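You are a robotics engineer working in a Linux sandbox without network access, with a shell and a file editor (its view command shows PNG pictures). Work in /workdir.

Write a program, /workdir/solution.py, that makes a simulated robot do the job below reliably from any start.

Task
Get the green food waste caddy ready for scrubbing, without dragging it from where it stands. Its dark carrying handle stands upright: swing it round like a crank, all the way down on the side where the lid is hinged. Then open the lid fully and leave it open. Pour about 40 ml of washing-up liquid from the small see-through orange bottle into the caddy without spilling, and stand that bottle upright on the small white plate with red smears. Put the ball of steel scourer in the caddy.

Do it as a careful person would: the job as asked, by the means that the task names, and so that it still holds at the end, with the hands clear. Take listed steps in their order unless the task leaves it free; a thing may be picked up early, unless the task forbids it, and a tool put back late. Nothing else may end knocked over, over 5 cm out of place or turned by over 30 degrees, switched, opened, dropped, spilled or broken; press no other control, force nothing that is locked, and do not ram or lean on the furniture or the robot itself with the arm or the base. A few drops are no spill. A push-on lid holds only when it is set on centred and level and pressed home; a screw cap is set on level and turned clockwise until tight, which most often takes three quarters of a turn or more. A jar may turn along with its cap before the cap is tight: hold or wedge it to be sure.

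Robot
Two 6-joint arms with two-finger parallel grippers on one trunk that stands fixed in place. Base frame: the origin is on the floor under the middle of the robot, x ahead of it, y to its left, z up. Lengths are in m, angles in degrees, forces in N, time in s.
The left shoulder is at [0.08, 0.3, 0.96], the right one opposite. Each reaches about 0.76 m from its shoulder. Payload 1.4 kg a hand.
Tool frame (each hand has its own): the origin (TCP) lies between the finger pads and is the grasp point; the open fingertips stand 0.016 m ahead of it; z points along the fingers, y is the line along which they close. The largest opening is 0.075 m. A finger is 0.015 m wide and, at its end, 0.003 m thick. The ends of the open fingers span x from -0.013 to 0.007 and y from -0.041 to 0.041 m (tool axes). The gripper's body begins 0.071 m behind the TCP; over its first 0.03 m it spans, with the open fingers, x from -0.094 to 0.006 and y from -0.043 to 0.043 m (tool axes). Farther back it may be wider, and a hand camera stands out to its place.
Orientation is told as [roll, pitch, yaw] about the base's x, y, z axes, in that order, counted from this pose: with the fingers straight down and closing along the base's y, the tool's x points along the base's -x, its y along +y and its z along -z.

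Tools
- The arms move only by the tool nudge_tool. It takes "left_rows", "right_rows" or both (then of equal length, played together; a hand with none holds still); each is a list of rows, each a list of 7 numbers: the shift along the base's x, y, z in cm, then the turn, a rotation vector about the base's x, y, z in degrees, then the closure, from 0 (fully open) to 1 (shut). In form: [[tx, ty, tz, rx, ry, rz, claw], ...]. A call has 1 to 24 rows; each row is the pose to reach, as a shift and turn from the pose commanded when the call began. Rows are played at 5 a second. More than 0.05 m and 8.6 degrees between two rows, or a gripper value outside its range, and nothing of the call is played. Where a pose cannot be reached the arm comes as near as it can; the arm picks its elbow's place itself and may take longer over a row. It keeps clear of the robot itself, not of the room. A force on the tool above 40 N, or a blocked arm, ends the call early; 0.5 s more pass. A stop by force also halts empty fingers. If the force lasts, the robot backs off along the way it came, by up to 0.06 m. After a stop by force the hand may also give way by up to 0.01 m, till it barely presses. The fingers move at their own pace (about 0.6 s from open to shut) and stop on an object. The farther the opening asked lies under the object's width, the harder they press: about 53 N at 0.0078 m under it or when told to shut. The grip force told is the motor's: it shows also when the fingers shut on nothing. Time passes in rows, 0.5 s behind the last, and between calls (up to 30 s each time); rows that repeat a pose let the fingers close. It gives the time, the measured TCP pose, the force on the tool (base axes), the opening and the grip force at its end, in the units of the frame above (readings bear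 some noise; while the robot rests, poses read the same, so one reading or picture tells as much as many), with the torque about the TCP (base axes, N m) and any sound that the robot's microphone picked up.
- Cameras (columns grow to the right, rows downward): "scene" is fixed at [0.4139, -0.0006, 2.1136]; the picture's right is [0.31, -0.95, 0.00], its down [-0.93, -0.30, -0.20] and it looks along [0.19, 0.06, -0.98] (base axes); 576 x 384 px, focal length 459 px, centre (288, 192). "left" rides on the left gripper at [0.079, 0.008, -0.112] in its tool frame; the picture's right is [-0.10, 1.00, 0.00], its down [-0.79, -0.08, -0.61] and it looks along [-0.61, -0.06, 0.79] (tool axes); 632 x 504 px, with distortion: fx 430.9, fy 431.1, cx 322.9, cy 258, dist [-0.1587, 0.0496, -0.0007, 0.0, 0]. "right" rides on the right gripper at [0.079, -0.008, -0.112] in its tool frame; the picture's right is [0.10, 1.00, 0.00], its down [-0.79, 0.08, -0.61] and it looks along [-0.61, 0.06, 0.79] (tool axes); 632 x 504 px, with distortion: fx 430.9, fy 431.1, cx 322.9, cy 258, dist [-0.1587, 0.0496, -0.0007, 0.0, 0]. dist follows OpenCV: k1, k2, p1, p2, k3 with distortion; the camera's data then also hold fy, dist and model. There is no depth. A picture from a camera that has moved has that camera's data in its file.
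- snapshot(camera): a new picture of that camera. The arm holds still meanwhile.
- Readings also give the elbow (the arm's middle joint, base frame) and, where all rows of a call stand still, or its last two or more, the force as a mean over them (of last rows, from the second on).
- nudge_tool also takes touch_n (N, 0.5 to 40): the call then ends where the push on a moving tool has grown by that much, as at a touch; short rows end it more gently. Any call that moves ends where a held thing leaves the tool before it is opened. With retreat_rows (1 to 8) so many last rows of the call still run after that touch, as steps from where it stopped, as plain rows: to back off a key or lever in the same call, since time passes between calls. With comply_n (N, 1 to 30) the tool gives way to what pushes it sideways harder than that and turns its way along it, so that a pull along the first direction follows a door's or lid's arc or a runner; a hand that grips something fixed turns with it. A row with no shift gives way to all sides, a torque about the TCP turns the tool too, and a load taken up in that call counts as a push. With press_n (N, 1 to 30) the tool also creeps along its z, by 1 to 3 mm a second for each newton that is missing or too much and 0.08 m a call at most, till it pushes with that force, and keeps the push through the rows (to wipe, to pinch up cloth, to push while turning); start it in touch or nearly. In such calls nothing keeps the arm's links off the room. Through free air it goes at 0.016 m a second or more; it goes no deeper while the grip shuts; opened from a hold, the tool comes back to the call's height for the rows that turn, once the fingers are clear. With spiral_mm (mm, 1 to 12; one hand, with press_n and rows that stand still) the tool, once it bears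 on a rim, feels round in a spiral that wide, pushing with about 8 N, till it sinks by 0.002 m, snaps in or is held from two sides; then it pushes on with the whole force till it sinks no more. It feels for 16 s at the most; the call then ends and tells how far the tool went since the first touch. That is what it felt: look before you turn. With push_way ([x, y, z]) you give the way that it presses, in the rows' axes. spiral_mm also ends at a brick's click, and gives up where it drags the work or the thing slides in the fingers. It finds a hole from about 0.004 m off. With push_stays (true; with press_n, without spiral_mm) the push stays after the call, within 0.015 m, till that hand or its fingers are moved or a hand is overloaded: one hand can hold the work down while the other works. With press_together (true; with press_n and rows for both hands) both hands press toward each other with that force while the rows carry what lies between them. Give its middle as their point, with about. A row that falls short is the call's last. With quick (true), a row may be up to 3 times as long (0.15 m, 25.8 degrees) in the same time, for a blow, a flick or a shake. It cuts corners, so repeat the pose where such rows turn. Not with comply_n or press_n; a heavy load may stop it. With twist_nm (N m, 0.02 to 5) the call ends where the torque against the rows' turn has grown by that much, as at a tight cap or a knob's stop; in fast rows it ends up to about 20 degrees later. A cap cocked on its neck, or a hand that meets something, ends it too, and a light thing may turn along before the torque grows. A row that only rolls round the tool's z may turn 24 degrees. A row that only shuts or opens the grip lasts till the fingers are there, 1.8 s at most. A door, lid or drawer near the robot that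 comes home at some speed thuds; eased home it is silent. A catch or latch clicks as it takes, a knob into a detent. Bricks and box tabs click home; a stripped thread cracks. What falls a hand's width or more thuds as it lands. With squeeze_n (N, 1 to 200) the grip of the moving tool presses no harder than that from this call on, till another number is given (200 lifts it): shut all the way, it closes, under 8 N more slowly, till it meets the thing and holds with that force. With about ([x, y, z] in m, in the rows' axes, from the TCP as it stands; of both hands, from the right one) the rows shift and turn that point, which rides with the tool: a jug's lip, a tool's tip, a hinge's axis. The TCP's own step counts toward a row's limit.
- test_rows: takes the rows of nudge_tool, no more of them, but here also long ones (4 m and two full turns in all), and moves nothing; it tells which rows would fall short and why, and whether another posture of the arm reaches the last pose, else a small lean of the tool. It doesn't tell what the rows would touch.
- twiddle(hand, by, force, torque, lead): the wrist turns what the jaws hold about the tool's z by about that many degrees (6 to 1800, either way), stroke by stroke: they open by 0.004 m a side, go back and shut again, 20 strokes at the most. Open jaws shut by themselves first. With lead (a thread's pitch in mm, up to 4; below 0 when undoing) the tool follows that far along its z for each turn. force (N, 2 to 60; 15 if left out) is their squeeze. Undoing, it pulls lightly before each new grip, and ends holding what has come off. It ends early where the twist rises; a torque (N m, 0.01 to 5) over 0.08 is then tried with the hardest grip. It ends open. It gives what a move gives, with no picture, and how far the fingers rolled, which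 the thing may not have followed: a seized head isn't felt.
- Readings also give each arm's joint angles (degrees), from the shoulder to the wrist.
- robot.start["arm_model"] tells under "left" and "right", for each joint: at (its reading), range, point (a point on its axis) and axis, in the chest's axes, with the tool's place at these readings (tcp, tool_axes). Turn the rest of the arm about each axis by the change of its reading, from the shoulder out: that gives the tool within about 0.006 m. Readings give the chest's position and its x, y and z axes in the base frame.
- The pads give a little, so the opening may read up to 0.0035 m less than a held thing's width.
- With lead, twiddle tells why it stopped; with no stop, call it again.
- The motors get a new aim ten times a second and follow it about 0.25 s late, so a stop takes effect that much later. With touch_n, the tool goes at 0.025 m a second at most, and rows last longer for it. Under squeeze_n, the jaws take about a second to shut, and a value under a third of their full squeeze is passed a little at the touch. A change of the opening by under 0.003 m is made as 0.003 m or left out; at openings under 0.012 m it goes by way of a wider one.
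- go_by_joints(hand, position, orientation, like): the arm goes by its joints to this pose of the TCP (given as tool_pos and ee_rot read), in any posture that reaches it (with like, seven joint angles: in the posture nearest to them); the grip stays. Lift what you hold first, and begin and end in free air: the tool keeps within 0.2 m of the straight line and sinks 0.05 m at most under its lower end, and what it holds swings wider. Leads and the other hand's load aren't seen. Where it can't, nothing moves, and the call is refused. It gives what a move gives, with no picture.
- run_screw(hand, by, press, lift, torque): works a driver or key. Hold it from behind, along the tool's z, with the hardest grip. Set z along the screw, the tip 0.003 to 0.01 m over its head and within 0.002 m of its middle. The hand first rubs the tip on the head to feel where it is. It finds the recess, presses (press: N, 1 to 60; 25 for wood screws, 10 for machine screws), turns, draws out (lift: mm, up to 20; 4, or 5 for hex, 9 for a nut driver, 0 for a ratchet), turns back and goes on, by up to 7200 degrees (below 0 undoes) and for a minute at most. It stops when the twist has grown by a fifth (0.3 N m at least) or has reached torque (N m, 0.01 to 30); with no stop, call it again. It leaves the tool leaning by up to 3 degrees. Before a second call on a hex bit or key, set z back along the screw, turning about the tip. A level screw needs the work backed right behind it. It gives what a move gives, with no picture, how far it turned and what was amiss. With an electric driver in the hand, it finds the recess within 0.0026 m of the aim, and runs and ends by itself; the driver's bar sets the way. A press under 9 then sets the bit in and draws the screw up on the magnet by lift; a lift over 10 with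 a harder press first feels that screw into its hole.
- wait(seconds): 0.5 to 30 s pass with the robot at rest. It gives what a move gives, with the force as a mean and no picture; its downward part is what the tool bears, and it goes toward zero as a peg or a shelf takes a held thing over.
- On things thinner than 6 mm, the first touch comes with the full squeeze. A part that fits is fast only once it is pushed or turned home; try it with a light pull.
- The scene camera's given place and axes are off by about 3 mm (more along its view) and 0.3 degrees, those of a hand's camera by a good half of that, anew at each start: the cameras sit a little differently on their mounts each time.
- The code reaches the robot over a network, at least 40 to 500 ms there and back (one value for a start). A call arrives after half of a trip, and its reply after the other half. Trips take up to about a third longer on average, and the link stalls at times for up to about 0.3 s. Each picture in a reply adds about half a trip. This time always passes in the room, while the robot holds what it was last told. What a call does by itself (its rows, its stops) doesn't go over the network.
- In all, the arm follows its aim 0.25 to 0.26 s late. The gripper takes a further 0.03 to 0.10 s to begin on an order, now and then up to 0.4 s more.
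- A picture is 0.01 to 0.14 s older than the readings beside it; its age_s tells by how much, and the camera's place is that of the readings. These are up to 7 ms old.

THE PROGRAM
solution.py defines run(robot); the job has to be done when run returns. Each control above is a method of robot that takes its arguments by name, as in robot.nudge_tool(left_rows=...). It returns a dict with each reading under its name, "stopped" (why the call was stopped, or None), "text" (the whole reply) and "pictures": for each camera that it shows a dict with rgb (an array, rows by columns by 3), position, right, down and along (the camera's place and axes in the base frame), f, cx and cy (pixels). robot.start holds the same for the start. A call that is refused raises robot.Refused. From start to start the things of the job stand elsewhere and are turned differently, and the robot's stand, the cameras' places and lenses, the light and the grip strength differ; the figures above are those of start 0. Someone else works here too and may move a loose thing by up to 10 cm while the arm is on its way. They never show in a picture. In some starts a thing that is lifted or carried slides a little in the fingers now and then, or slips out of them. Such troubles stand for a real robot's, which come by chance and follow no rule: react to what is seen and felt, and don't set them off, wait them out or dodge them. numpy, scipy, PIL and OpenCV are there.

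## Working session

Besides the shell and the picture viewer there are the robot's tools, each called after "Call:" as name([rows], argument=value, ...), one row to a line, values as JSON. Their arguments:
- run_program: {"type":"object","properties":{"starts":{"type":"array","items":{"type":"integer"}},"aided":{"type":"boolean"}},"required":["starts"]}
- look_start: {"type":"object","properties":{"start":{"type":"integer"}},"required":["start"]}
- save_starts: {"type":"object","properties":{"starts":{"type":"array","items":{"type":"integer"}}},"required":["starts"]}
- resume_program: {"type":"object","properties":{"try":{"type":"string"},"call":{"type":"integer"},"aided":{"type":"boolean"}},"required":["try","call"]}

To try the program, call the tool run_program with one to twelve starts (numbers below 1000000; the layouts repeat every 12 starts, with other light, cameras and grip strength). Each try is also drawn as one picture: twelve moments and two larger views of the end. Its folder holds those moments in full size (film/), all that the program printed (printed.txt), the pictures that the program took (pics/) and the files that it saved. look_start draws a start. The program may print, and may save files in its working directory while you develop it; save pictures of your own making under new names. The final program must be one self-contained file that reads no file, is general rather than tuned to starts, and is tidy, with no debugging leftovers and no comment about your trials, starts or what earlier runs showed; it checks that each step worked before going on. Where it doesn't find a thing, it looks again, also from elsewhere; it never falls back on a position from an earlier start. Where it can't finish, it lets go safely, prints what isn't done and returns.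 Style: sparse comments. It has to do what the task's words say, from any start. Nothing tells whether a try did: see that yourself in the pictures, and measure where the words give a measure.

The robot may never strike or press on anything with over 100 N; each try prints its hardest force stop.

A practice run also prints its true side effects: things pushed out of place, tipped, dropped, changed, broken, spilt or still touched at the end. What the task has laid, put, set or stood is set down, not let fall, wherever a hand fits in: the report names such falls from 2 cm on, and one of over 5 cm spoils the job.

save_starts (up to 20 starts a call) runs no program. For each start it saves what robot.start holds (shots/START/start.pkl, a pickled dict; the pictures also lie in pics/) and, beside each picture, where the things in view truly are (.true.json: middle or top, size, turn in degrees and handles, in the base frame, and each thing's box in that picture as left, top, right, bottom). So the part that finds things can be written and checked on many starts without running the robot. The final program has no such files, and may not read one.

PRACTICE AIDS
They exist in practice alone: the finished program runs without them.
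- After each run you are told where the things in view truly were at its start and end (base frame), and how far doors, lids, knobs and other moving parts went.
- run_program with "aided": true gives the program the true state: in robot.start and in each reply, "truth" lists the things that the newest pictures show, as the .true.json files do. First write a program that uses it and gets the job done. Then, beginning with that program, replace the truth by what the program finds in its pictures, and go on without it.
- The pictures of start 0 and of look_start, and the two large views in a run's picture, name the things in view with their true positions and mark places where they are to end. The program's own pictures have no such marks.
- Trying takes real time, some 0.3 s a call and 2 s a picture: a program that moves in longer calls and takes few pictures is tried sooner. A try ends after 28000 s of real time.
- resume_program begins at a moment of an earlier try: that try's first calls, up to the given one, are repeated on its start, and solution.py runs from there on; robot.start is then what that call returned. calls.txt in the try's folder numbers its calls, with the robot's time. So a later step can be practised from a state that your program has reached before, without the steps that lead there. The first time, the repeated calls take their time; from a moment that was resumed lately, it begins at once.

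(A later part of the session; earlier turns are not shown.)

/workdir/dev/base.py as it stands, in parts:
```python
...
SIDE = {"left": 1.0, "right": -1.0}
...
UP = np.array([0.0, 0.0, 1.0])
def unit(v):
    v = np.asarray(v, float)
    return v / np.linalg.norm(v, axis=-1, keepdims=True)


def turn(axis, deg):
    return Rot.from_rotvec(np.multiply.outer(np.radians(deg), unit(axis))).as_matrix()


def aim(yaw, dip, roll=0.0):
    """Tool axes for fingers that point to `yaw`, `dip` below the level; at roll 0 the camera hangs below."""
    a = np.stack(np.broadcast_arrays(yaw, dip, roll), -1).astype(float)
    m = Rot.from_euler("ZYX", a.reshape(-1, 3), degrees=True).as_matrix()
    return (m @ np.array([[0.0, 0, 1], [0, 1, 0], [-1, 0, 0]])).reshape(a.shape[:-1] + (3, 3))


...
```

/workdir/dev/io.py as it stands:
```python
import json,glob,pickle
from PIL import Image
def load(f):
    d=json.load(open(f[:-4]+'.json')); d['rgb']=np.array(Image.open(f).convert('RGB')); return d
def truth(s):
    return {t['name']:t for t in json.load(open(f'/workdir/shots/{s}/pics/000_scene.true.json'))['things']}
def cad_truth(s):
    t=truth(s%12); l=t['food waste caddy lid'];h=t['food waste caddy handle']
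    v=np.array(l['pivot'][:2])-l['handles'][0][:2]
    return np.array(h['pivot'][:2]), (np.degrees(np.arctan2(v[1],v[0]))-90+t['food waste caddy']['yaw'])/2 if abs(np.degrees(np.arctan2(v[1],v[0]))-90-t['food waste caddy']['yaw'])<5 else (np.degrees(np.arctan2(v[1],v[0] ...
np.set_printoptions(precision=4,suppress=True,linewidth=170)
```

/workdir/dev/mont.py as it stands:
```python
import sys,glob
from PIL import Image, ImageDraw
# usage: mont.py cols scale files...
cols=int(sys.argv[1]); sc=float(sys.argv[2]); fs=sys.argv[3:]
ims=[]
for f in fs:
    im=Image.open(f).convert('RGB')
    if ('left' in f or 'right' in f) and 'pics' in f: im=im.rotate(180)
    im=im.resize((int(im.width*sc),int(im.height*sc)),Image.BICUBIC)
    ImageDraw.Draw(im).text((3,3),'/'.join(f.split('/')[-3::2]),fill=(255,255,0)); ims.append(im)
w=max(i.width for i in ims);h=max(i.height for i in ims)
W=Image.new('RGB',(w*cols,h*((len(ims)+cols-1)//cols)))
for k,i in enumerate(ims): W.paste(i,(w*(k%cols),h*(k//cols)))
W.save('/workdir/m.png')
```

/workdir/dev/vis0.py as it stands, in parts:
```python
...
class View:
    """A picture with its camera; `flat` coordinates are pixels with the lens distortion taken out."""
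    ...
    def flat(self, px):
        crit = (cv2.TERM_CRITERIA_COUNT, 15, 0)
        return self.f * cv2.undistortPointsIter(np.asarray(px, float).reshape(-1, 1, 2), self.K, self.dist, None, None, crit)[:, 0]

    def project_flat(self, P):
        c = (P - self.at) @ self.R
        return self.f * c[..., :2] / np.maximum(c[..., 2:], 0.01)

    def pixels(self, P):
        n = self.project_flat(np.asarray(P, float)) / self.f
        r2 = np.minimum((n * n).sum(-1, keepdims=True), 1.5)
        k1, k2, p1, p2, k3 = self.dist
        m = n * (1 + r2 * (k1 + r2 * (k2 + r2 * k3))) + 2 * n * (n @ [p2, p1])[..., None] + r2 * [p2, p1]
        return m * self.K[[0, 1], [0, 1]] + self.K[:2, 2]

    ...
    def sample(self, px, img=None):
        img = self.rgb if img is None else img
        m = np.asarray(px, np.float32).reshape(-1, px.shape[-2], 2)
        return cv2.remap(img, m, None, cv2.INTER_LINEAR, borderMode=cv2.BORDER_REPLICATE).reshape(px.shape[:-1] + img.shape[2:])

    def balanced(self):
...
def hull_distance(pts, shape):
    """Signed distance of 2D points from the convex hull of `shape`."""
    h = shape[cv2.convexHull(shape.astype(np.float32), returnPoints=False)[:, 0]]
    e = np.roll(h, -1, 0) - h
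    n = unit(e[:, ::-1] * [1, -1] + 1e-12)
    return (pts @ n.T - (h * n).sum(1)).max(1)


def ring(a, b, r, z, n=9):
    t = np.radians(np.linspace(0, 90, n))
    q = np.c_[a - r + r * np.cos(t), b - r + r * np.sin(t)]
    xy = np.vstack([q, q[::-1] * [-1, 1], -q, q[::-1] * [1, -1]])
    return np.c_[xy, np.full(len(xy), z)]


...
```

Call:
run_program(starts=[11], aided=true)

```text
start 11: the program ran to its end; ended at 48 s after 50 calls; force stops 0; side effects: caddy lid is still touched; picture: runs/005_start11/film.png
truly, at the start (base frame, m): food waste caddy handle middle [0.513, 0.016, 1.105], turned to 0.0 degrees (shut -94.0, open 94.0); food waste caddy lid middle [0.512, 0.015, 1.065], turned to -0.0 degrees (shut 0.0, open 108.0); washing-up liquid bottle middle [0.587, -0.231, 0.969], turned -161.0 degrees; food waste caddy middle [0.512, 0.016, 0.979], turned -6.0 degrees; side plate middle [0.419, -0.277, 0.91], turned 176.0 degrees; steel scourer middle [0.492, 0.201, 0.912], turned 137.0 degrees
truly, at the end (base frame, m): food waste caddy handle middle [0.521, 0.103, 1.022], turned to -94.0 degrees (shut -94.0, open 94.0); food waste caddy lid middle [0.524, 0.136, 1.119], turned to 108.0 degrees (shut 0.0, open 108.0); washing-up liquid bottle middle [0.587, -0.231, 0.969], turned -161.0 degrees; food waste caddy middle [0.513, 0.024, 0.984], turned -5.0 degrees; side plate middle [0.419, -0.277, 0.91], turned 176.0 degrees; powder lid middle [0.717, -0.195, 1.124], turned -18.0 degrees; coffee pot middle [0.79, 0.34, 1.0], turned -120.0 degrees; scouring powder canister middle [0.717, -0.195, 1.013], turned -18.0 degrees
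truly, parts that move: food waste caddy handle turns from -94 (shut) to 94 (open) degrees: 0 at the start, -94 to 0 on the way, -94 at the end; food waste caddy lid turns from 0 (shut) to 108 (open) degrees: -0 at the start, -0 to 108 on the way, 108 at the end; soap pump slides from 0 (shut) to 9 (open) mm: -0 at the start, -0 to -0 on the way, -0 at the end
handle -94.0 lid -0.0 caddy [0.512, 0.016, 0.979] -6.0 tilt 0 [] [2.9, -2.4, 2.7]
90 handle -94.0 lid -0.0 caddy [0.512, 0.016, 0.979] -6.0 tilt 0 [] [3.5, -2.9, 4.2]
100 handle -94.0 lid -0.0 caddy [0.512, 0.016, 0.979] -6.0 tilt 0 [] [1.8, -2.9, 3.8]
110 handle -94.0 lid -0.0 caddy [0.512, 0.016, 0.979] -6.0 tilt 0 [] [0.3, 0.2, 4.8]
handle -94.0 lid -0.0 caddy [0.512, 0.016, 0.979] -6.0 tilt 0 []
-0.09 handle -94.0 lid -0.0 caddy [0.512, 0.016, 0.979] -6.0 tilt 0 [] [-3.2, -2.2, -1.8]
-0.08 handle -94.0 lid -0.0 caddy [0.512, 0.016, 0.979] -6.0 tilt 0 [] [-4.7, -2.0, 1.0]
-0.075 handle -94.0 lid -0.0 caddy [0.512, 0.016, 0.979] -6.0 tilt 0 [] [-5.4, -3.2, -0.7]
-0.072 handle -94.0 lid -0.0 caddy [0.512, 0.016, 0.979] -6.0 tilt 0 [] [-4.3, -2.2, -0.2]
-0.069 handle -94.0 lid -0.0 caddy [0.512, 0.016, 0.979] -6.0 tilt 0 [] [-3.5, -2.3, -0.2]
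0 handle -94.0 lid -0.0 caddy [0.512, 0.016, 0.979] -6.0 tilt 0 [] [0.7, -0.6, -1.3] 28.0
3 handle -94.0 lid -0.0 caddy [0.512, 0.016, 0.979] -6.0 tilt 0 [] [0.2, -0.8, -5.6] 28.0
6 handle -94.0 lid 0.3 caddy [0.512, 0.016, 0.979] -6.0 tilt 0 [] [0.4, -0.7, -2.7] 28.0
9 handle -94.0 lid 2.0 caddy [0.512, 0.016, 0.979] -6.0 tilt 0 [] [3.8, -0.6, -2.7] 28.0
12 handle -94.0 lid 5.0 caddy [0.512, 0.016, 0.979] -6.0 tilt 0 [] [0.2, -0.5, -3.6] 28.0
15 handle -94.0 lid 7.1 caddy [0.512, 0.021, 0.982] -6.0 tilt 3 [] [-4.0, -2.6, -1.0] 28.0
18 handle -94.0 lid 7.7 caddy [0.513, 0.022, 0.982] -6.0 tilt 4 [] [-3.0, -2.2, -2.9] 28.0
20 handle -94.0 lid 8.2 caddy [0.513, 0.023, 0.983] -5.0 tilt 5 [] [-2.2, -2.1, -3.7] 28.0
30 handle -94.0 lid 14.6 caddy [0.513, 0.025, 0.984] -5.0 tilt 7 [] [-3.1, -1.9, -4.3] 28.0
40 handle -94.0 lid 26.0 caddy [0.513, 0.025, 0.984] -5.0 tilt 7 [] [-2.1, -1.9, -1.2] 28.0
50 handle -94.0 lid 40.9 caddy [0.513, 0.022, 0.983] -5.0 tilt 4 [] [-4.9, -2.1, -3.9] 28.0
60 handle -94.0 lid 53.8 caddy [0.513, 0.02, 0.981] -5.0 tilt 3 [] [-5.0, -3.7, -2.1] 28.0
70 handle -94.0 lid 69.5 caddy [0.512, 0.016, 0.979] -5.0 tilt 0 [] [-6.3, -3.9, -4.1] 28.0
80 handle -94.0 lid 79.8 caddy [0.512, 0.016, 0.979] -5.0 tilt 0 [] [-4.0, -3.3, -3.1] 28.0
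90 handle -94.0 lid 96.6 caddy [0.512, 0.016, 0.979] -5.0 tilt 0 [] [-4.3, -3.1, -3.2] 28.0
100 handle -94.0 lid 108.0 caddy [0.512, 0.016, 0.979] -5.0 tilt 0 [] [-4.6, -4.7, -2.4] 28.0
110 handle -94.0 lid 108.0 caddy [0.513, 0.017, 0.98] -5.0 tilt 1 [] [-8.3, -7.0, -4.2] 28.0
120 handle -94.0 lid 108.0 caddy [0.513, 0.024, 0.984] -5.0 tilt 6 [] [-4.1, -4.9, -2.0] 28.0
```

```bash
cd /workdir; head -9 runs/005_start11/printed.txt; python3 dev/mont.py 3 1 $(ls runs/005_start11/pics/*.png | sed -n '5,6p;8,12p')
```

```text
0 handle 0.0 lid -0.0 caddy [0.512, 0.016, 0.979] -6.0 tilt 0 [] [3.1, -4.2, 2.5]
10 handle -8.7 lid -0.0 caddy [0.512, 0.016, 0.979] -6.0 tilt 0 [] [2.7, -3.2, 2.1]
20 handle -19.6 lid -0.0 caddy [0.512, 0.016, 0.979] -6.0 tilt 0 [] [2.5, -4.1, 2.0]
30 handle -40.8 lid -0.0 caddy [0.512, 0.016, 0.979] -6.0 tilt 0 [] [-0.8, -1.7, -0.4]
40 handle -94.0 lid -0.0 caddy [0.512, 0.016, 0.979] -6.0 tilt 0 [] [3.9, -3.4, 3.0]
50 handle -94.0 lid -0.0 caddy [0.512, 0.016, 0.979] -6.0 tilt 0 [] [2.9, -2.1, 3.0]
60 handle -94.0 lid -0.0 caddy [0.512, 0.016, 0.979] -6.0 tilt 0 [] [2.6, -2.7, 1.5]
70 handle -94.0 lid -0.0 caddy [0.512, 0.016, 0.979] -6.0 tilt 0 [] [1.0, -1.3, 1.0]
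80 handle -94.0 lid -0.0 caddy [0.512, 0.016, 0.979] -6.0 tilt 0 [] [2.9, -2.4, 2.7]
```

View /workdir/m.png

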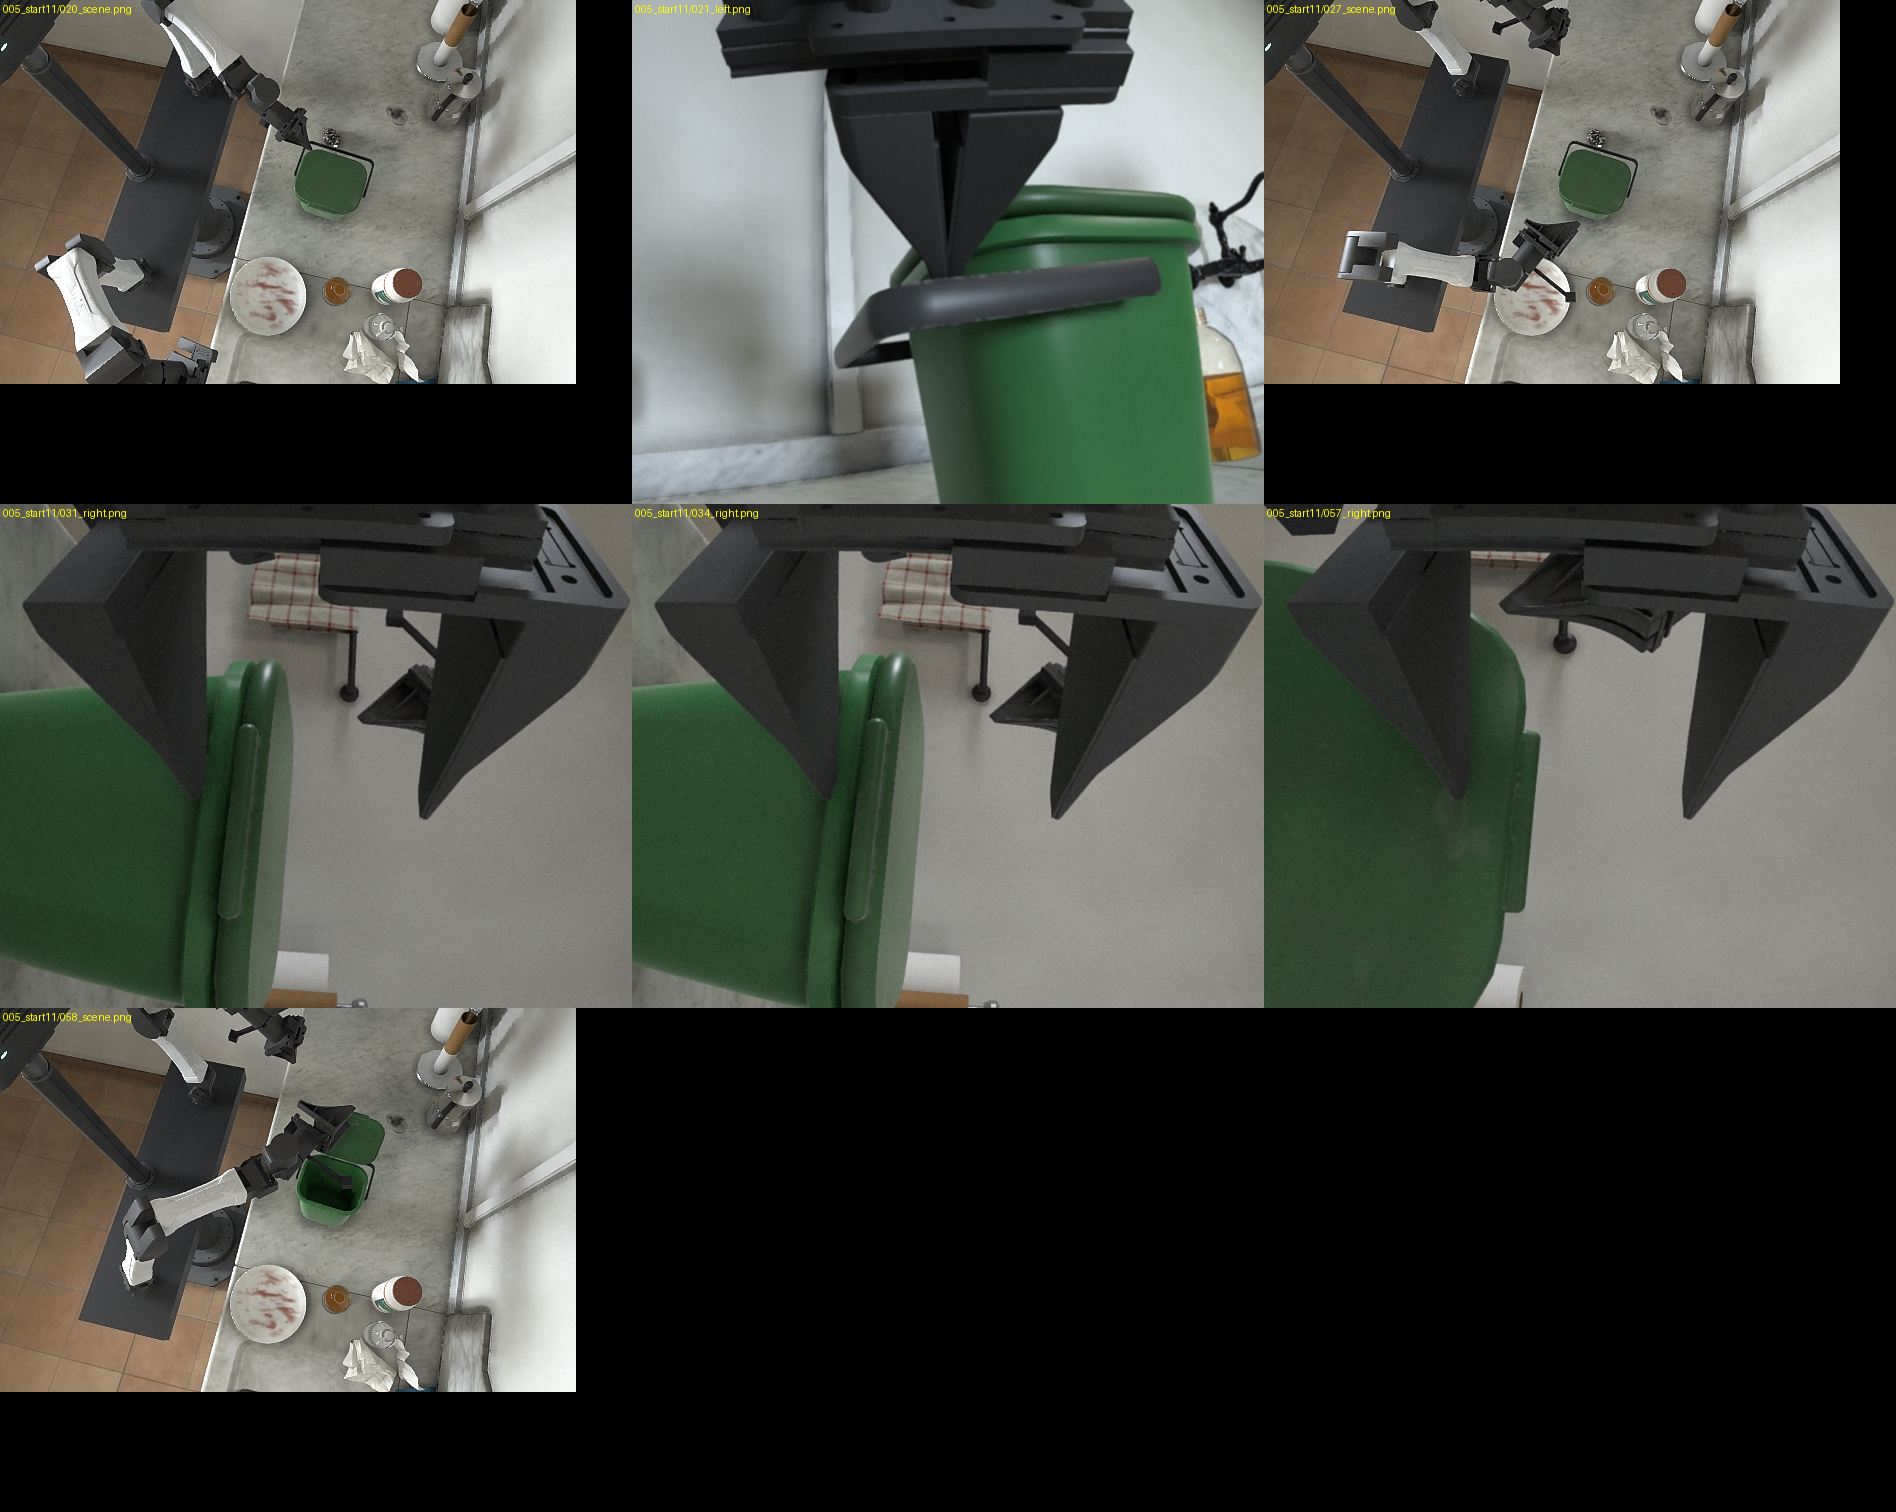

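```bash
cd /workdir
cat > dev/vis1.py <<'E'


def greenness(col):
    return (col[..., 1] - 0.5 * (col[..., 0] + col[..., 2])) / (col[..., 1] + 15)


def silhouette(view, parts, covers=(), step=5.0, margin=4.0):
    """Points on the outer outline of convex parts that nothing covers, their part's number and outward direction."""
    flats = [view.project_flat(p) for p in parts]
    out = []
    for i, (p, f) in enumerate(zip(parts, flats)):
        h = cv2.convexHull(f.astype(np.float32), returnPoints=False)[:, 0]
        h = np.r_[h, h[0]]
        e = np.diff(f[h], axis=0)
        s = np.r_[0, np.cumsum(np.linalg.norm(e, axis=1) + 1e-9)]
        t = np.arange(step / 2, min(s[-1], 4000), step)
        k = np.searchsorted(s, t) - 1
        P = p[h[k]] + ((t - s[k]) / np.diff(s)[k])[:, None] * (p[h[k + 1]] - p[h[k]])
        T = unit(p[h[k + 1]] - p[h[k]])
        u = view.project_flat(P)
        ok = ((P - view.at) @ view.R[:, 2] > 0.03) & (np.abs(u).max(1) < view.f)
        for j, g in enumerate(flats):
            if j != i and ok.any():
                ok[ok] = hull_distance(u[ok], g) > 0.3
        for c in covers:
            if ok.any():
                ok[ok] = hull_distance(u[ok], view.project_flat(c)) > margin
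        out.append((P[ok], T[ok], np.full(ok.sum(), i)))
    P, T, part = (np.concatenate(v) for v in zip(*out))
    px = view.pixels(P)
    n = unit((view.pixels(P + 1e-4 * T) - px)[:, ::-1] * [1, -1] + 1e-12)
    ok = (px > 3).all(1) & (px < np.array(view.rgb.shape[1::-1]) - 4).all(1)
    return P[ok], px[ok], n[ok], part[ok]


def find_edges(view, px, n, dark, sigma):
    """Along each normal, the offset of the likeliest border of a green (or dark) thing, and a weight."""
    ds = max(0.5, sigma / 6)
    s = np.arange(-24, 25) * ds
    side = n[:, ::-1] * [1, -1]
    col = np.mean([view.sample(px[:, None] + s[:, None] * n[:, None] + k * side[:, None], view.img) for k in (-1.2, 0, 1.2)], 0)
    a, b = col[:, 3:-7], col[:, 7:-3]
    inner, outer = (col[:, :-10] + col[:, 1:-9]) / 2, (col[:, 10:] + col[:, 9:-1]) / 2
    s = s[5:-5]
    gi, go = greenness(inner), greenness(outer)
    if sigma > 4:
        green = np.clip(greenness(a), 0, 0.16) - np.clip(greenness(b), 0, 0.16)
        green = np.clip(green / 0.1, 0, 1) * (go < 0.1)
        step = np.clip((b.sum(-1) - a.sum(-1)) / (b.sum(-1) + 30) / 0.3, 0, 1) ** 2
    else:
        step = np.linalg.norm(col[:, 6:-4] - col[:, 4:-6], axis=-1) / (col[:, 5:-5].sum(-1) / 3 + 40)
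        green = step * np.clip((gi - go) / 0.03, 0, 1) * np.clip(gi / 0.04, 0, 1) * np.clip((0.16 - go) / 0.06, 0, 1) / 0.12
        step = step * (outer.sum(-1) > inner.sum(-1)) / 0.2
    r = np.where(dark[:, None], step * (np.abs(gi) < 0.12) * (inner.mean(-1) < 130), green)
    w = r * np.exp(-0.5 * (s / (1.5 * sigma)) ** 2)
    k = w[:, 1:-1].argmax(1) + 1
    i = np.arange(len(k))
    near = r * (np.abs(s - s[k][:, None]) <= 2.1 * ds)
    near = np.maximum(near - 0.5 * near.max(1, keepdims=True), 0)
    return (near * s).sum(1) / (near.sum(1) + 1e-9), np.clip(r[i, k], 0, 1) ** 2


FINGER = np.array([[0.007, 0.0, 0.016], [-0.005, 0.0, 0.016], [0.007, 0.003, 0.016], [-0.005, 0.003, 0.016],
                   [0.007, 0.0, -0.06], [0.007, 0.03, -0.055], [0.007, 0.03, -0.07], [-0.07, 0.0, -0.055], [-0.07, 0.03, -0.06]])


def hand_parts(gap):
    f = FINGER + [0, gap / 2, 0]
    return [f, f * [1, -1, 1], box([-0.094, -0.07, -0.09], [0.007, 0.07, -0.058])]


def moved(view, pivot, e):
    """The view as it is when its camera is turned by e[:3] about `pivot` and shifted by e[3:]."""
    v = object.__new__(View)
    v.__dict__.update(view.__dict__)
    E = Rot.from_rotvec(e[:3]).as_matrix()
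    v.at, v.R = pivot + e[3:] + E @ (view.at - pivot), E @ view.R
    return v


def tool_of(view, hand):
    z = view.R @ unit([0.0, -0.61, 0.79])
    A = np.array([[-0.0995 * SIDE[hand], 0.995, 0.0], [-0.7866, -0.0787 * SIDE[hand], -0.6125], [-0.6094, -0.0609 * SIDE[hand], 0.7905]])
    R = view.R @ A
    return view.at - R @ [0.079, 0.008 * SIDE[hand], -0.112], R
E
cat > dev/shape0.py <<'E'
names='a0 b0 r0 a1 b1 r1 af bf rf zf al bl rl zl e ta tb hx hz hw ht hr'.split()
X0=np.array([.064,.052,.03,.076,.063,.035,.081,.068,.038,.149,.083,.070,.04,.171,.004,.035,.0775,.09,.104,.0065,.004,.012])
def cparts(x,ha=0):
    a0,b0,r0,a1,b1,r1,af,bf,rf,zf,al,bl,rl,zl,e,ta,tb,hx,hz,hw,ht,hr=x
    body=np.vstack([ring(a0-.002,b0-.002,r0-.002,0),ring(a0,b0,r0,0.003),ring(a1,b1,r1,zf)])
    fl=np.vstack([ring(af,bf,rf,zf),ring(af,bf,rf,.158)])
    lid=np.vstack([ring(al-e*k,bl-e*k,rl-e*k,z) for k,z in((.5,.1595),(0,.162),(0,zl-.006),(.3,zl-.002),(1,zl))])
    tab=np.vstack([box([-ta,-tb,.162],[ta,-.06,.165]),box([-ta+.002,-tb+.002,.16],[ta-.002,-.06,.167])])
    path=[(hx,-.004,1,0),(hx,hz-hr,1,0),(hx-.293*hr,hz-.293*hr,.707,.707),(hx-hr,hz,0,1)]
    path+=[(-a,b,-c,d) for a,b,c,d in path[::-1]]
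    sec=[np.array([[a-c*ht*k,y*hw,b-d*ht*k] for k,y in((0,.5),(0,-.5),(1,.5),(1,-.5),(.5,1),(.5,-1))]) for a,b,c,d in path]
    T=turn([-1,0,0],ha)
    return [body,fl,lid,tab]+[np.vstack(sec[i:i+2])@T.T+[0,0,.13] for i in range(7)]
def solve(J,r,w,e,sd,noise):
    H=J.T@(J*w[:,None])/noise**2+np.diag(1/sd**2)
    return np.linalg.solve(H,J.T@(w*r)/noise**2-e/sd**2),H
def track(v,parts,covers,pivot,sd,sigmas,e=None,step=5):
    e=np.zeros(6) if e is None else e.copy()
    for sg in sigmas:
        u=moved(v,pivot,e); E=Rot.from_rotvec(e[:3]).as_matrix()
        P,px,n,part=silhouette(u,parts,[(c-pivot)@E.T+pivot+e[3:] for c in covers],step)
        off,w=find_edges(v,px,n,part>=4,sg)
        J=np.stack([((moved(v,pivot,e+1e-4*d).pixels(P)-px)*n).sum(1)/1e-4 for d in np.eye(6)],1)
        d=np.zeros(6)
        for k in range(6):
            ww=w/(1+((off-J@d)/(sg*(0.5 if k>1 else 1.5)))**2)**2
            d,H=solve(J,off,ww,e,sd,max(1.5,sg*1.5))
        e+=d
    return e,(P,px,n,part,off,w,ww,H)
def overlay(v,info,sc=2):
    P,px,n,part,off,w,ww,H=info
    im=cv2.resize(255*(v.rgb/255)**.7,None,fx=sc,fy=sc,interpolation=cv2.INTER_CUBIC).clip(0,255).astype(np.uint8)
    for a,b,k in zip(px,px+n*off[:,None],ww):
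        cv2.circle(im,tuple(np.round((a+.5)*sc-.5).astype(int)),2,(255,0,0) if k>.3 else (0,0,255),-1)
    return im
E
cat > t.py <<'E'
for f in ('base','vis0','vis1','io','shape0'): exec(open(f'dev/{f}.py').read())
import time
data=[]
for f,s in [(f,11) for f in sorted(glob.glob('runs/004_start11/pics/*t.png'))[2:]]+[(f'runs/003_start0/pics/{n}.png',0) for n in('003_left','007_left','004_right')]+[(f'shots/{s}/pics/000_scene.png',s) for s in range(32) if s!=21]:
    v=View(load(f)); c,yaw=cad_truth(s); v.img=v.balanced()
    if 'scene' in f: piv=v.at;cov=[];sd=np.array([.005]*3+[.003]*3)
    else:
        piv,R=tool_of(v,'left' if 'left' in f else 'right'); cov=[p@R.T+piv for p in hand_parts(.075)]; sd=np.array([.05]*3+[.01]*3)
    data.append(dict(f=f,v=v,T=turn(UP,yaw),o=np.r_[c,TOP],piv=piv,cov=cov,sd=sd,e=None))
x=X0.copy()
for it in range(5):
    A=np.diag(np.full(len(x),1/.003**2));b=(X0-x)/.003**2
    for d in data:
        sc='scene' in d['f']
        W=lambda x:[p@d['T'].T+d['o'] for p in cparts(x)]
        d['e'],info=track(d['v'],W(x),d['cov'],d['piv'],d['sd'],([3,2,1.5,1,1] if sc else [24,24,16,16,10,6,6,4,3,2,1.5]) if it==0 else [2,1.5,1],d['e'],2 if sc else 5)
        d['info']=info
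        P,px,n,part,off,w,ww,H=info
        u=moved(d['v'],d['piv'],d['e']); pts=u.flat(px+n*off[:,None])
        def res(x,e):
            u=moved(d['v'],d['piv'],e); r=np.zeros(len(pts))
            for i,p in enumerate(W(x)):
                if (part==i).any(): r[part==i]=hull_distance(pts[part==i],u.project_flat(p))
            return r
        r=res(x,d['e'])
        Jx=np.stack([(res(x+1e-4*k,d['e'])-r)/1e-4 for k in np.eye(len(x))],1)
        Je=np.stack([(res(x,d['e']+1e-5*k)-r)/1e-5 for k in np.eye(6)],1)
        ww=ww/1.0
        Hee=Je.T@(Je*ww[:,None])+np.diag(1/d['sd']**2); Hxe=Jx.T@(Je*ww[:,None]); ge=-Je.T@(ww*r)-d['e']/d['sd']**2
        A+=Jx.T@(Jx*ww[:,None])-Hxe@np.linalg.solve(Hee,Hxe.T); b+=-Jx.T@(ww*r)-Hxe@np.linalg.solve(Hee,ge)
    x+=np.linalg.solve(A,b)
    print(dict(zip(names,(x*1000).round(1).tolist())))
for d in data[:16]:
    e=d['e'];P,px,n,part,off,w,ww,H=d['info']
    print(d['f'][-22:],len(off),'inl %.2f'%np.mean(ww>.3),'rot',np.degrees(e[:3]).round(1),'t',(e[3:]*1000).round(1),'sd',(np.sqrt(np.diag(np.linalg.inv(H)))*([57]*3+[1000]*3)).round(1))
print(np.mean([d['e'] for d in data[11:]],0),np.std([d['e'] for d in data[11:]],0))
np.save('dev/x.npy',x)
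ims=[cv2.resize(overlay(d['v'],d['info'])[::-1,::-1],(632,504),interpolation=cv2.INTER_AREA) for d in [data[i] for i in (0,1,2,5,8,9)]]
Image.fromarray(np.vstack([np.hstack(ims[:3]),np.hstack(ims[3:])])).save('m.png')
E
time python3 t.py
```

```text
{'a0': 64.5, 'b0': 52.3, 'r0': 32.9, 'a1': 76.3, 'b1': 63.3, 'r1': 36.2, 'af': 81.5, 'bf': 68.6, 'rf': 39.2, 'zf': 148.5, 'al': 83.2, 'bl': 70.2, 'rl': 40.1, 'zl': 170.9, 'e': 3.7, 'ta': 34.5, 'tb': 77.2, 'hx': 90.9, 'hz': 103.9, 'hw': 6.6, 'ht': 4.2, 'hr': 12.9}
{'a0': 64.8, 'b0': 52.4, 'r0': 34.1, 'a1': 76.6, 'b1': 63.5, 'r1': 37.0, 'af': 81.6, 'bf': 69.1, 'rf': 39.8, 'zf': 148.3, 'al': 83.2, 'bl': 70.3, 'rl': 40.0, 'zl': 170.9, 'e': 3.6, 'ta': 34.2, 'tb': 77.1, 'hx': 91.9, 'hz': 103.9, 'hw': 6.7, 'ht': 4.3, 'hr': 13.6}
{'a0': 65.1, 'b0': 52.4, 'r0': 34.9, 'a1': 76.7, 'b1': 63.6, 'r1': 37.4, 'af': 81.7, 'bf': 69.2, 'rf': 40.0, 'zf': 148.2, 'al': 83.2, 'bl': 70.3, 'rl': 39.9, 'zl': 170.9, 'e': 3.5, 'ta': 34.1, 'tb': 77.1, 'hx': 92.5, 'hz': 104.0, 'hw': 6.7, 'ht': 4.4, 'hr': 13.8}
{'a0': 65.3, 'b0': 52.4, 'r0': 35.5, 'a1': 76.9, 'b1': 63.6, 'r1': 37.8, 'af': 81.9, 'bf': 69.3, 'rf': 40.4, 'zf': 148.2, 'al': 83.2, 'bl': 70.4, 'rl': 40.0, 'zl': 170.9, 'e': 3.4, 'ta': 34.1, 'tb': 77.1, 'hx': 93.0, 'hz': 104.0, 'hw': 6.7, 'ht': 4.5, 'hr': 14.0}
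{'a0': 65.4, 'b0': 52.4, 'r0': 35.9, 'a1': 76.9, 'b1': 63.6, 'r1': 37.8, 'af': 81.9, 'bf': 69.3, 'rf': 40.3, 'zf': 148.1, 'al': 83.2, 'bl': 70.4, 'rl': 40.0, 'zl': 170.8, 'e': 3.3, 'ta': 34.1, 'tb': 77.1, 'hx': 93.3, 'hz': 104.0, 'hw': 6.7, 'ht': 4.5, 'hr': 14.1}
rt11/pics/003_left.png 229 inl 0.66 rot [-0.5 -3.  -1.4] t [-1.3  3.8  5. ] sd [0.1 0.1 0.9 2.  0.6 0.2]
t11/pics/004_right.png 231 inl 0.68 rot [ 0.5  0.5 -0.9] t [-3.3 -0.9  2.7] sd [0.1 0.1 1.1 1.7 1.5 0.2]
rt11/pics/007_left.png 237 inl 0.65 rot [ 0.  -1.9 -1.8] t [-4.9  1.2  4.5] sd [0.1 0.1 0.2 0.3 0.6 0.2]
t11/pics/008_right.png 239 inl 0.51 rot [ 1.4  0.1 -0.6] t [-2.8  0.6  1.6] sd [0.1 0.1 0.4 0.5 1.2 0.2]
rt11/pics/011_left.png 191 inl 0.48 rot [ 0.2 -2.1 -2. ] t [-5.5  1.5  5.1] sd [0.3 0.3 0.5 1.  1.5 0.9]
t11/pics/012_right.png 265 inl 0.62 rot [ 2.  -0.7 -0.5] t [-3.3  0.6  0.2] sd [0.1 0.1 0.3 0.4 0.8 0.2]
rt11/pics/015_left.png 189 inl 0.72 rot [ 0.   0.1 -2.1] t [-7.5 -1.   2.4] sd [0.1 0.5 0.1 0.6 0.3 0.6]
t11/pics/016_right.png 95 inl 0.87 rot [ 1.5 -0.5 -0.9] t [-1.8  0.3  4.1] sd [0.3 0.4 1.  4.6 1.5 1. ]
art0/pics/003_left.png 113 inl 0.70 rot [ 2.1  1.8 -1.8] t [ 2.3  2.7 -1.2] sd [0.7 0.8 0.7 1.6 4.3 5.7]
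art0/pics/007_left.png 190 inl 0.74 rot [ 2.4  1.7 -1.7] t [ 3.   2.5 -6.8] sd [0.1 0.2 0.3 0.5 0.9 0.7]
rt0/pics/004_right.png 132 inl 0.57 rot [ 4.1 -3.4 -0.5] t [ 1.  -0.1 11.2] sd [0.4 0.4 1.  6.3 3.9 3.2]
s/0/pics/000_scene.png 122 inl 0.80 rot [ 0.  -0.1 -0. ] t [ 0.7  0.1 -0.8] sd [0.1 0.1 0.3 2.6 2.6 2.6]
s/1/pics/000_scene.png 163 inl 0.84 rot [0.1 0.2 0.1] t [-1.2  0.8 -0.3] sd [0.1 0.1 0.2 2.6 2.5 2.2]
s/2/pics/000_scene.png 160 inl 0.89 rot [ 0.2 -0.2  0.1] t [1.  1.5 1.7] sd [0.1 0.1 0.2 2.6 2.5 2.3]
s/3/pics/000_scene.png 114 inl 0.87 rot [ 0.  -0.2 -0.1] t [ 1.5 -0.   0.7] sd [0.1 0.1 0.3 2.6 2.6 2.5]
s/4/pics/000_scene.png 147 inl 0.92 rot [-0.3  0.  -0.1] t [ 0.  -2.1 -0.3] sd [0.1 0.1 0.2 2.6 2.5 2.3]
[ 0.0003  0.0002  0.     -0.0001  0.0001 -0.0001] [0.0026 0.0023 0.0011 0.0008 0.0009 0.0009]
real	0m14.640s
user	0m13.832s
sys	0m0.624s
```

View /workdir/m.png

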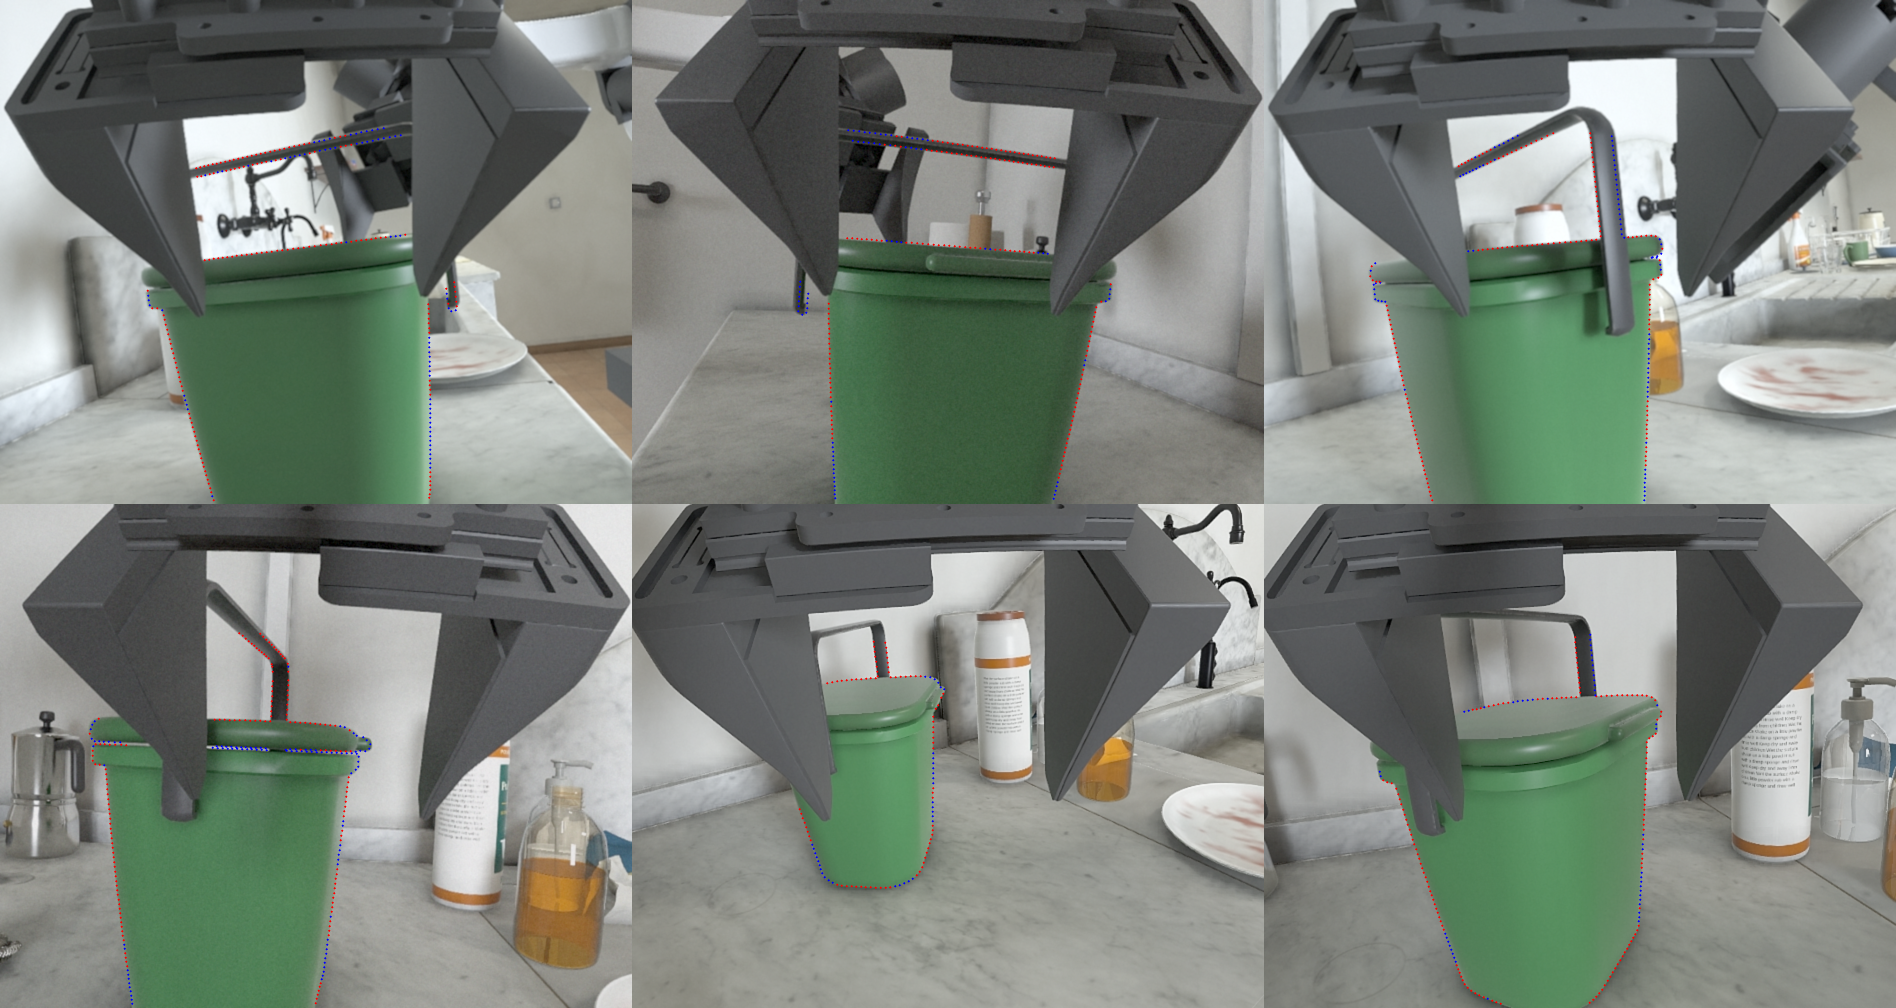

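```bash
cd /workdir && sed -i 's/^x=X0.copy()/X0=np.load("dev\/x.npy");X0[6:9]=[.081,.068,.038];X0[17]=.095;x=X0.copy()/; s/for it in range(5)/for it in range(10)/; s/else \[2,1.5,1\],d/else [3,2,1.5],d/; s/    print(dict(zip/    if it>7: print(dict(zip/; s/for d in data\[:16\]/for d in data[:11]/' t.py && sed -i '$d' t.py && sed -i '$d' t.py && cat >> t.py <<'E'
ims=[overlay(d['v'],d['info'],3)[::-1,::-1][y*3:y*3+450,x0*3:x0*3+1200] for d,x0,y in [(data[1],130,190),(data[2],80,190),(data[5],50,180)]]
Image.fromarray(np.vstack(ims)).save('m.png')
E
time python3 t.py
```

```text
{'a0': 65.3, 'b0': 52.3, 'r0': 36.5, 'a1': 76.2, 'b1': 63.5, 'r1': 36.7, 'af': 82.0, 'bf': 69.6, 'rf': 40.6, 'zf': 148.0, 'al': 83.3, 'bl': 70.4, 'rl': 40.0, 'zl': 170.8, 'e': 3.5, 'ta': 34.1, 'tb': 77.0, 'hx': 93.9, 'hz': 103.5, 'hw': 6.8, 'ht': 4.6, 'hr': 15.3}
{'a0': 65.2, 'b0': 52.3, 'r0': 36.3, 'a1': 76.2, 'b1': 63.5, 'r1': 36.8, 'af': 81.9, 'bf': 69.5, 'rf': 40.2, 'zf': 148.0, 'al': 83.3, 'bl': 70.4, 'rl': 40.1, 'zl': 170.8, 'e': 3.4, 'ta': 34.1, 'tb': 77.0, 'hx': 93.9, 'hz': 103.6, 'hw': 6.8, 'ht': 4.6, 'hr': 15.5}
rt11/pics/003_left.png 231 inl 0.77 rot [-0.5 -2.9 -1.3] t [-1.2  2.4  5.1] sd [0.2 0.2 1.1 2.5 0.8 0.3]
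t11/pics/004_right.png 232 inl 0.72 rot [ 0.4  0.6 -1.2] t [-3.   0.8  2.7] sd [0.2 0.2 1.  1.7 1.4 0.3]
rt11/pics/007_left.png 236 inl 0.77 rot [ 0.1 -1.8 -1.3] t [-4.4 -0.9  4.5] sd [0.1 0.2 0.3 0.3 0.8 0.3]
t11/pics/008_right.png 235 inl 0.57 rot [ 1.3  0.1 -1. ] t [-2.   2.4  1.7] sd [0.2 0.2 0.6 0.7 1.7 0.3]
rt11/pics/011_left.png 186 inl 0.69 rot [ 0.5 -2.  -1.3] t [-6.9 -1.1  5.9] sd [0.4 0.3 0.6 1.2 1.8 1.1]
t11/pics/012_right.png 266 inl 0.74 rot [ 1.8 -0.7 -0.8] t [-2.3  1.7  0.3] sd [0.1 0.2 0.3 0.5 1.  0.3]
rt11/pics/015_left.png 237 inl 0.84 rot [ 0.  -0.5 -2. ] t [-7.5 -1.2  1.8] sd [0.1 0.1 0.2 0.5 0.3 0.2]
t11/pics/016_right.png 96 inl 0.93 rot [ 1.3 -0.2 -0.7] t [-0.   1.   4.6] sd [0.4 0.6 1.3 6.  1.9 1.3]
art0/pics/003_left.png 112 inl 0.79 rot [ 2.2  1.6 -1.7] t [ 2.3  1.9 -2.1] sd [0.7 0.9 0.8 2.1 5.1 6. ]
art0/pics/007_left.png 191 inl 0.86 rot [ 2.4  1.6 -1.6] t [ 3.4  2.1 -7.2] sd [0.2 0.3 0.4 0.6 1.3 0.9]
rt0/pics/004_right.png 112 inl 0.58 rot [ 4.1 -3.1 -0.6] t [ 2.3  1.2 11.9] sd [0.6 0.6 1.2 7.1 4.8 4.6]
[ 0.0002  0.0002  0.     -0.0001  0.     -0.    ] [0.0026 0.0023 0.001  0.0008 0.0008 0.0006]
real	0m22.946s
user	0m22.617s
sys	0m0.400s
```

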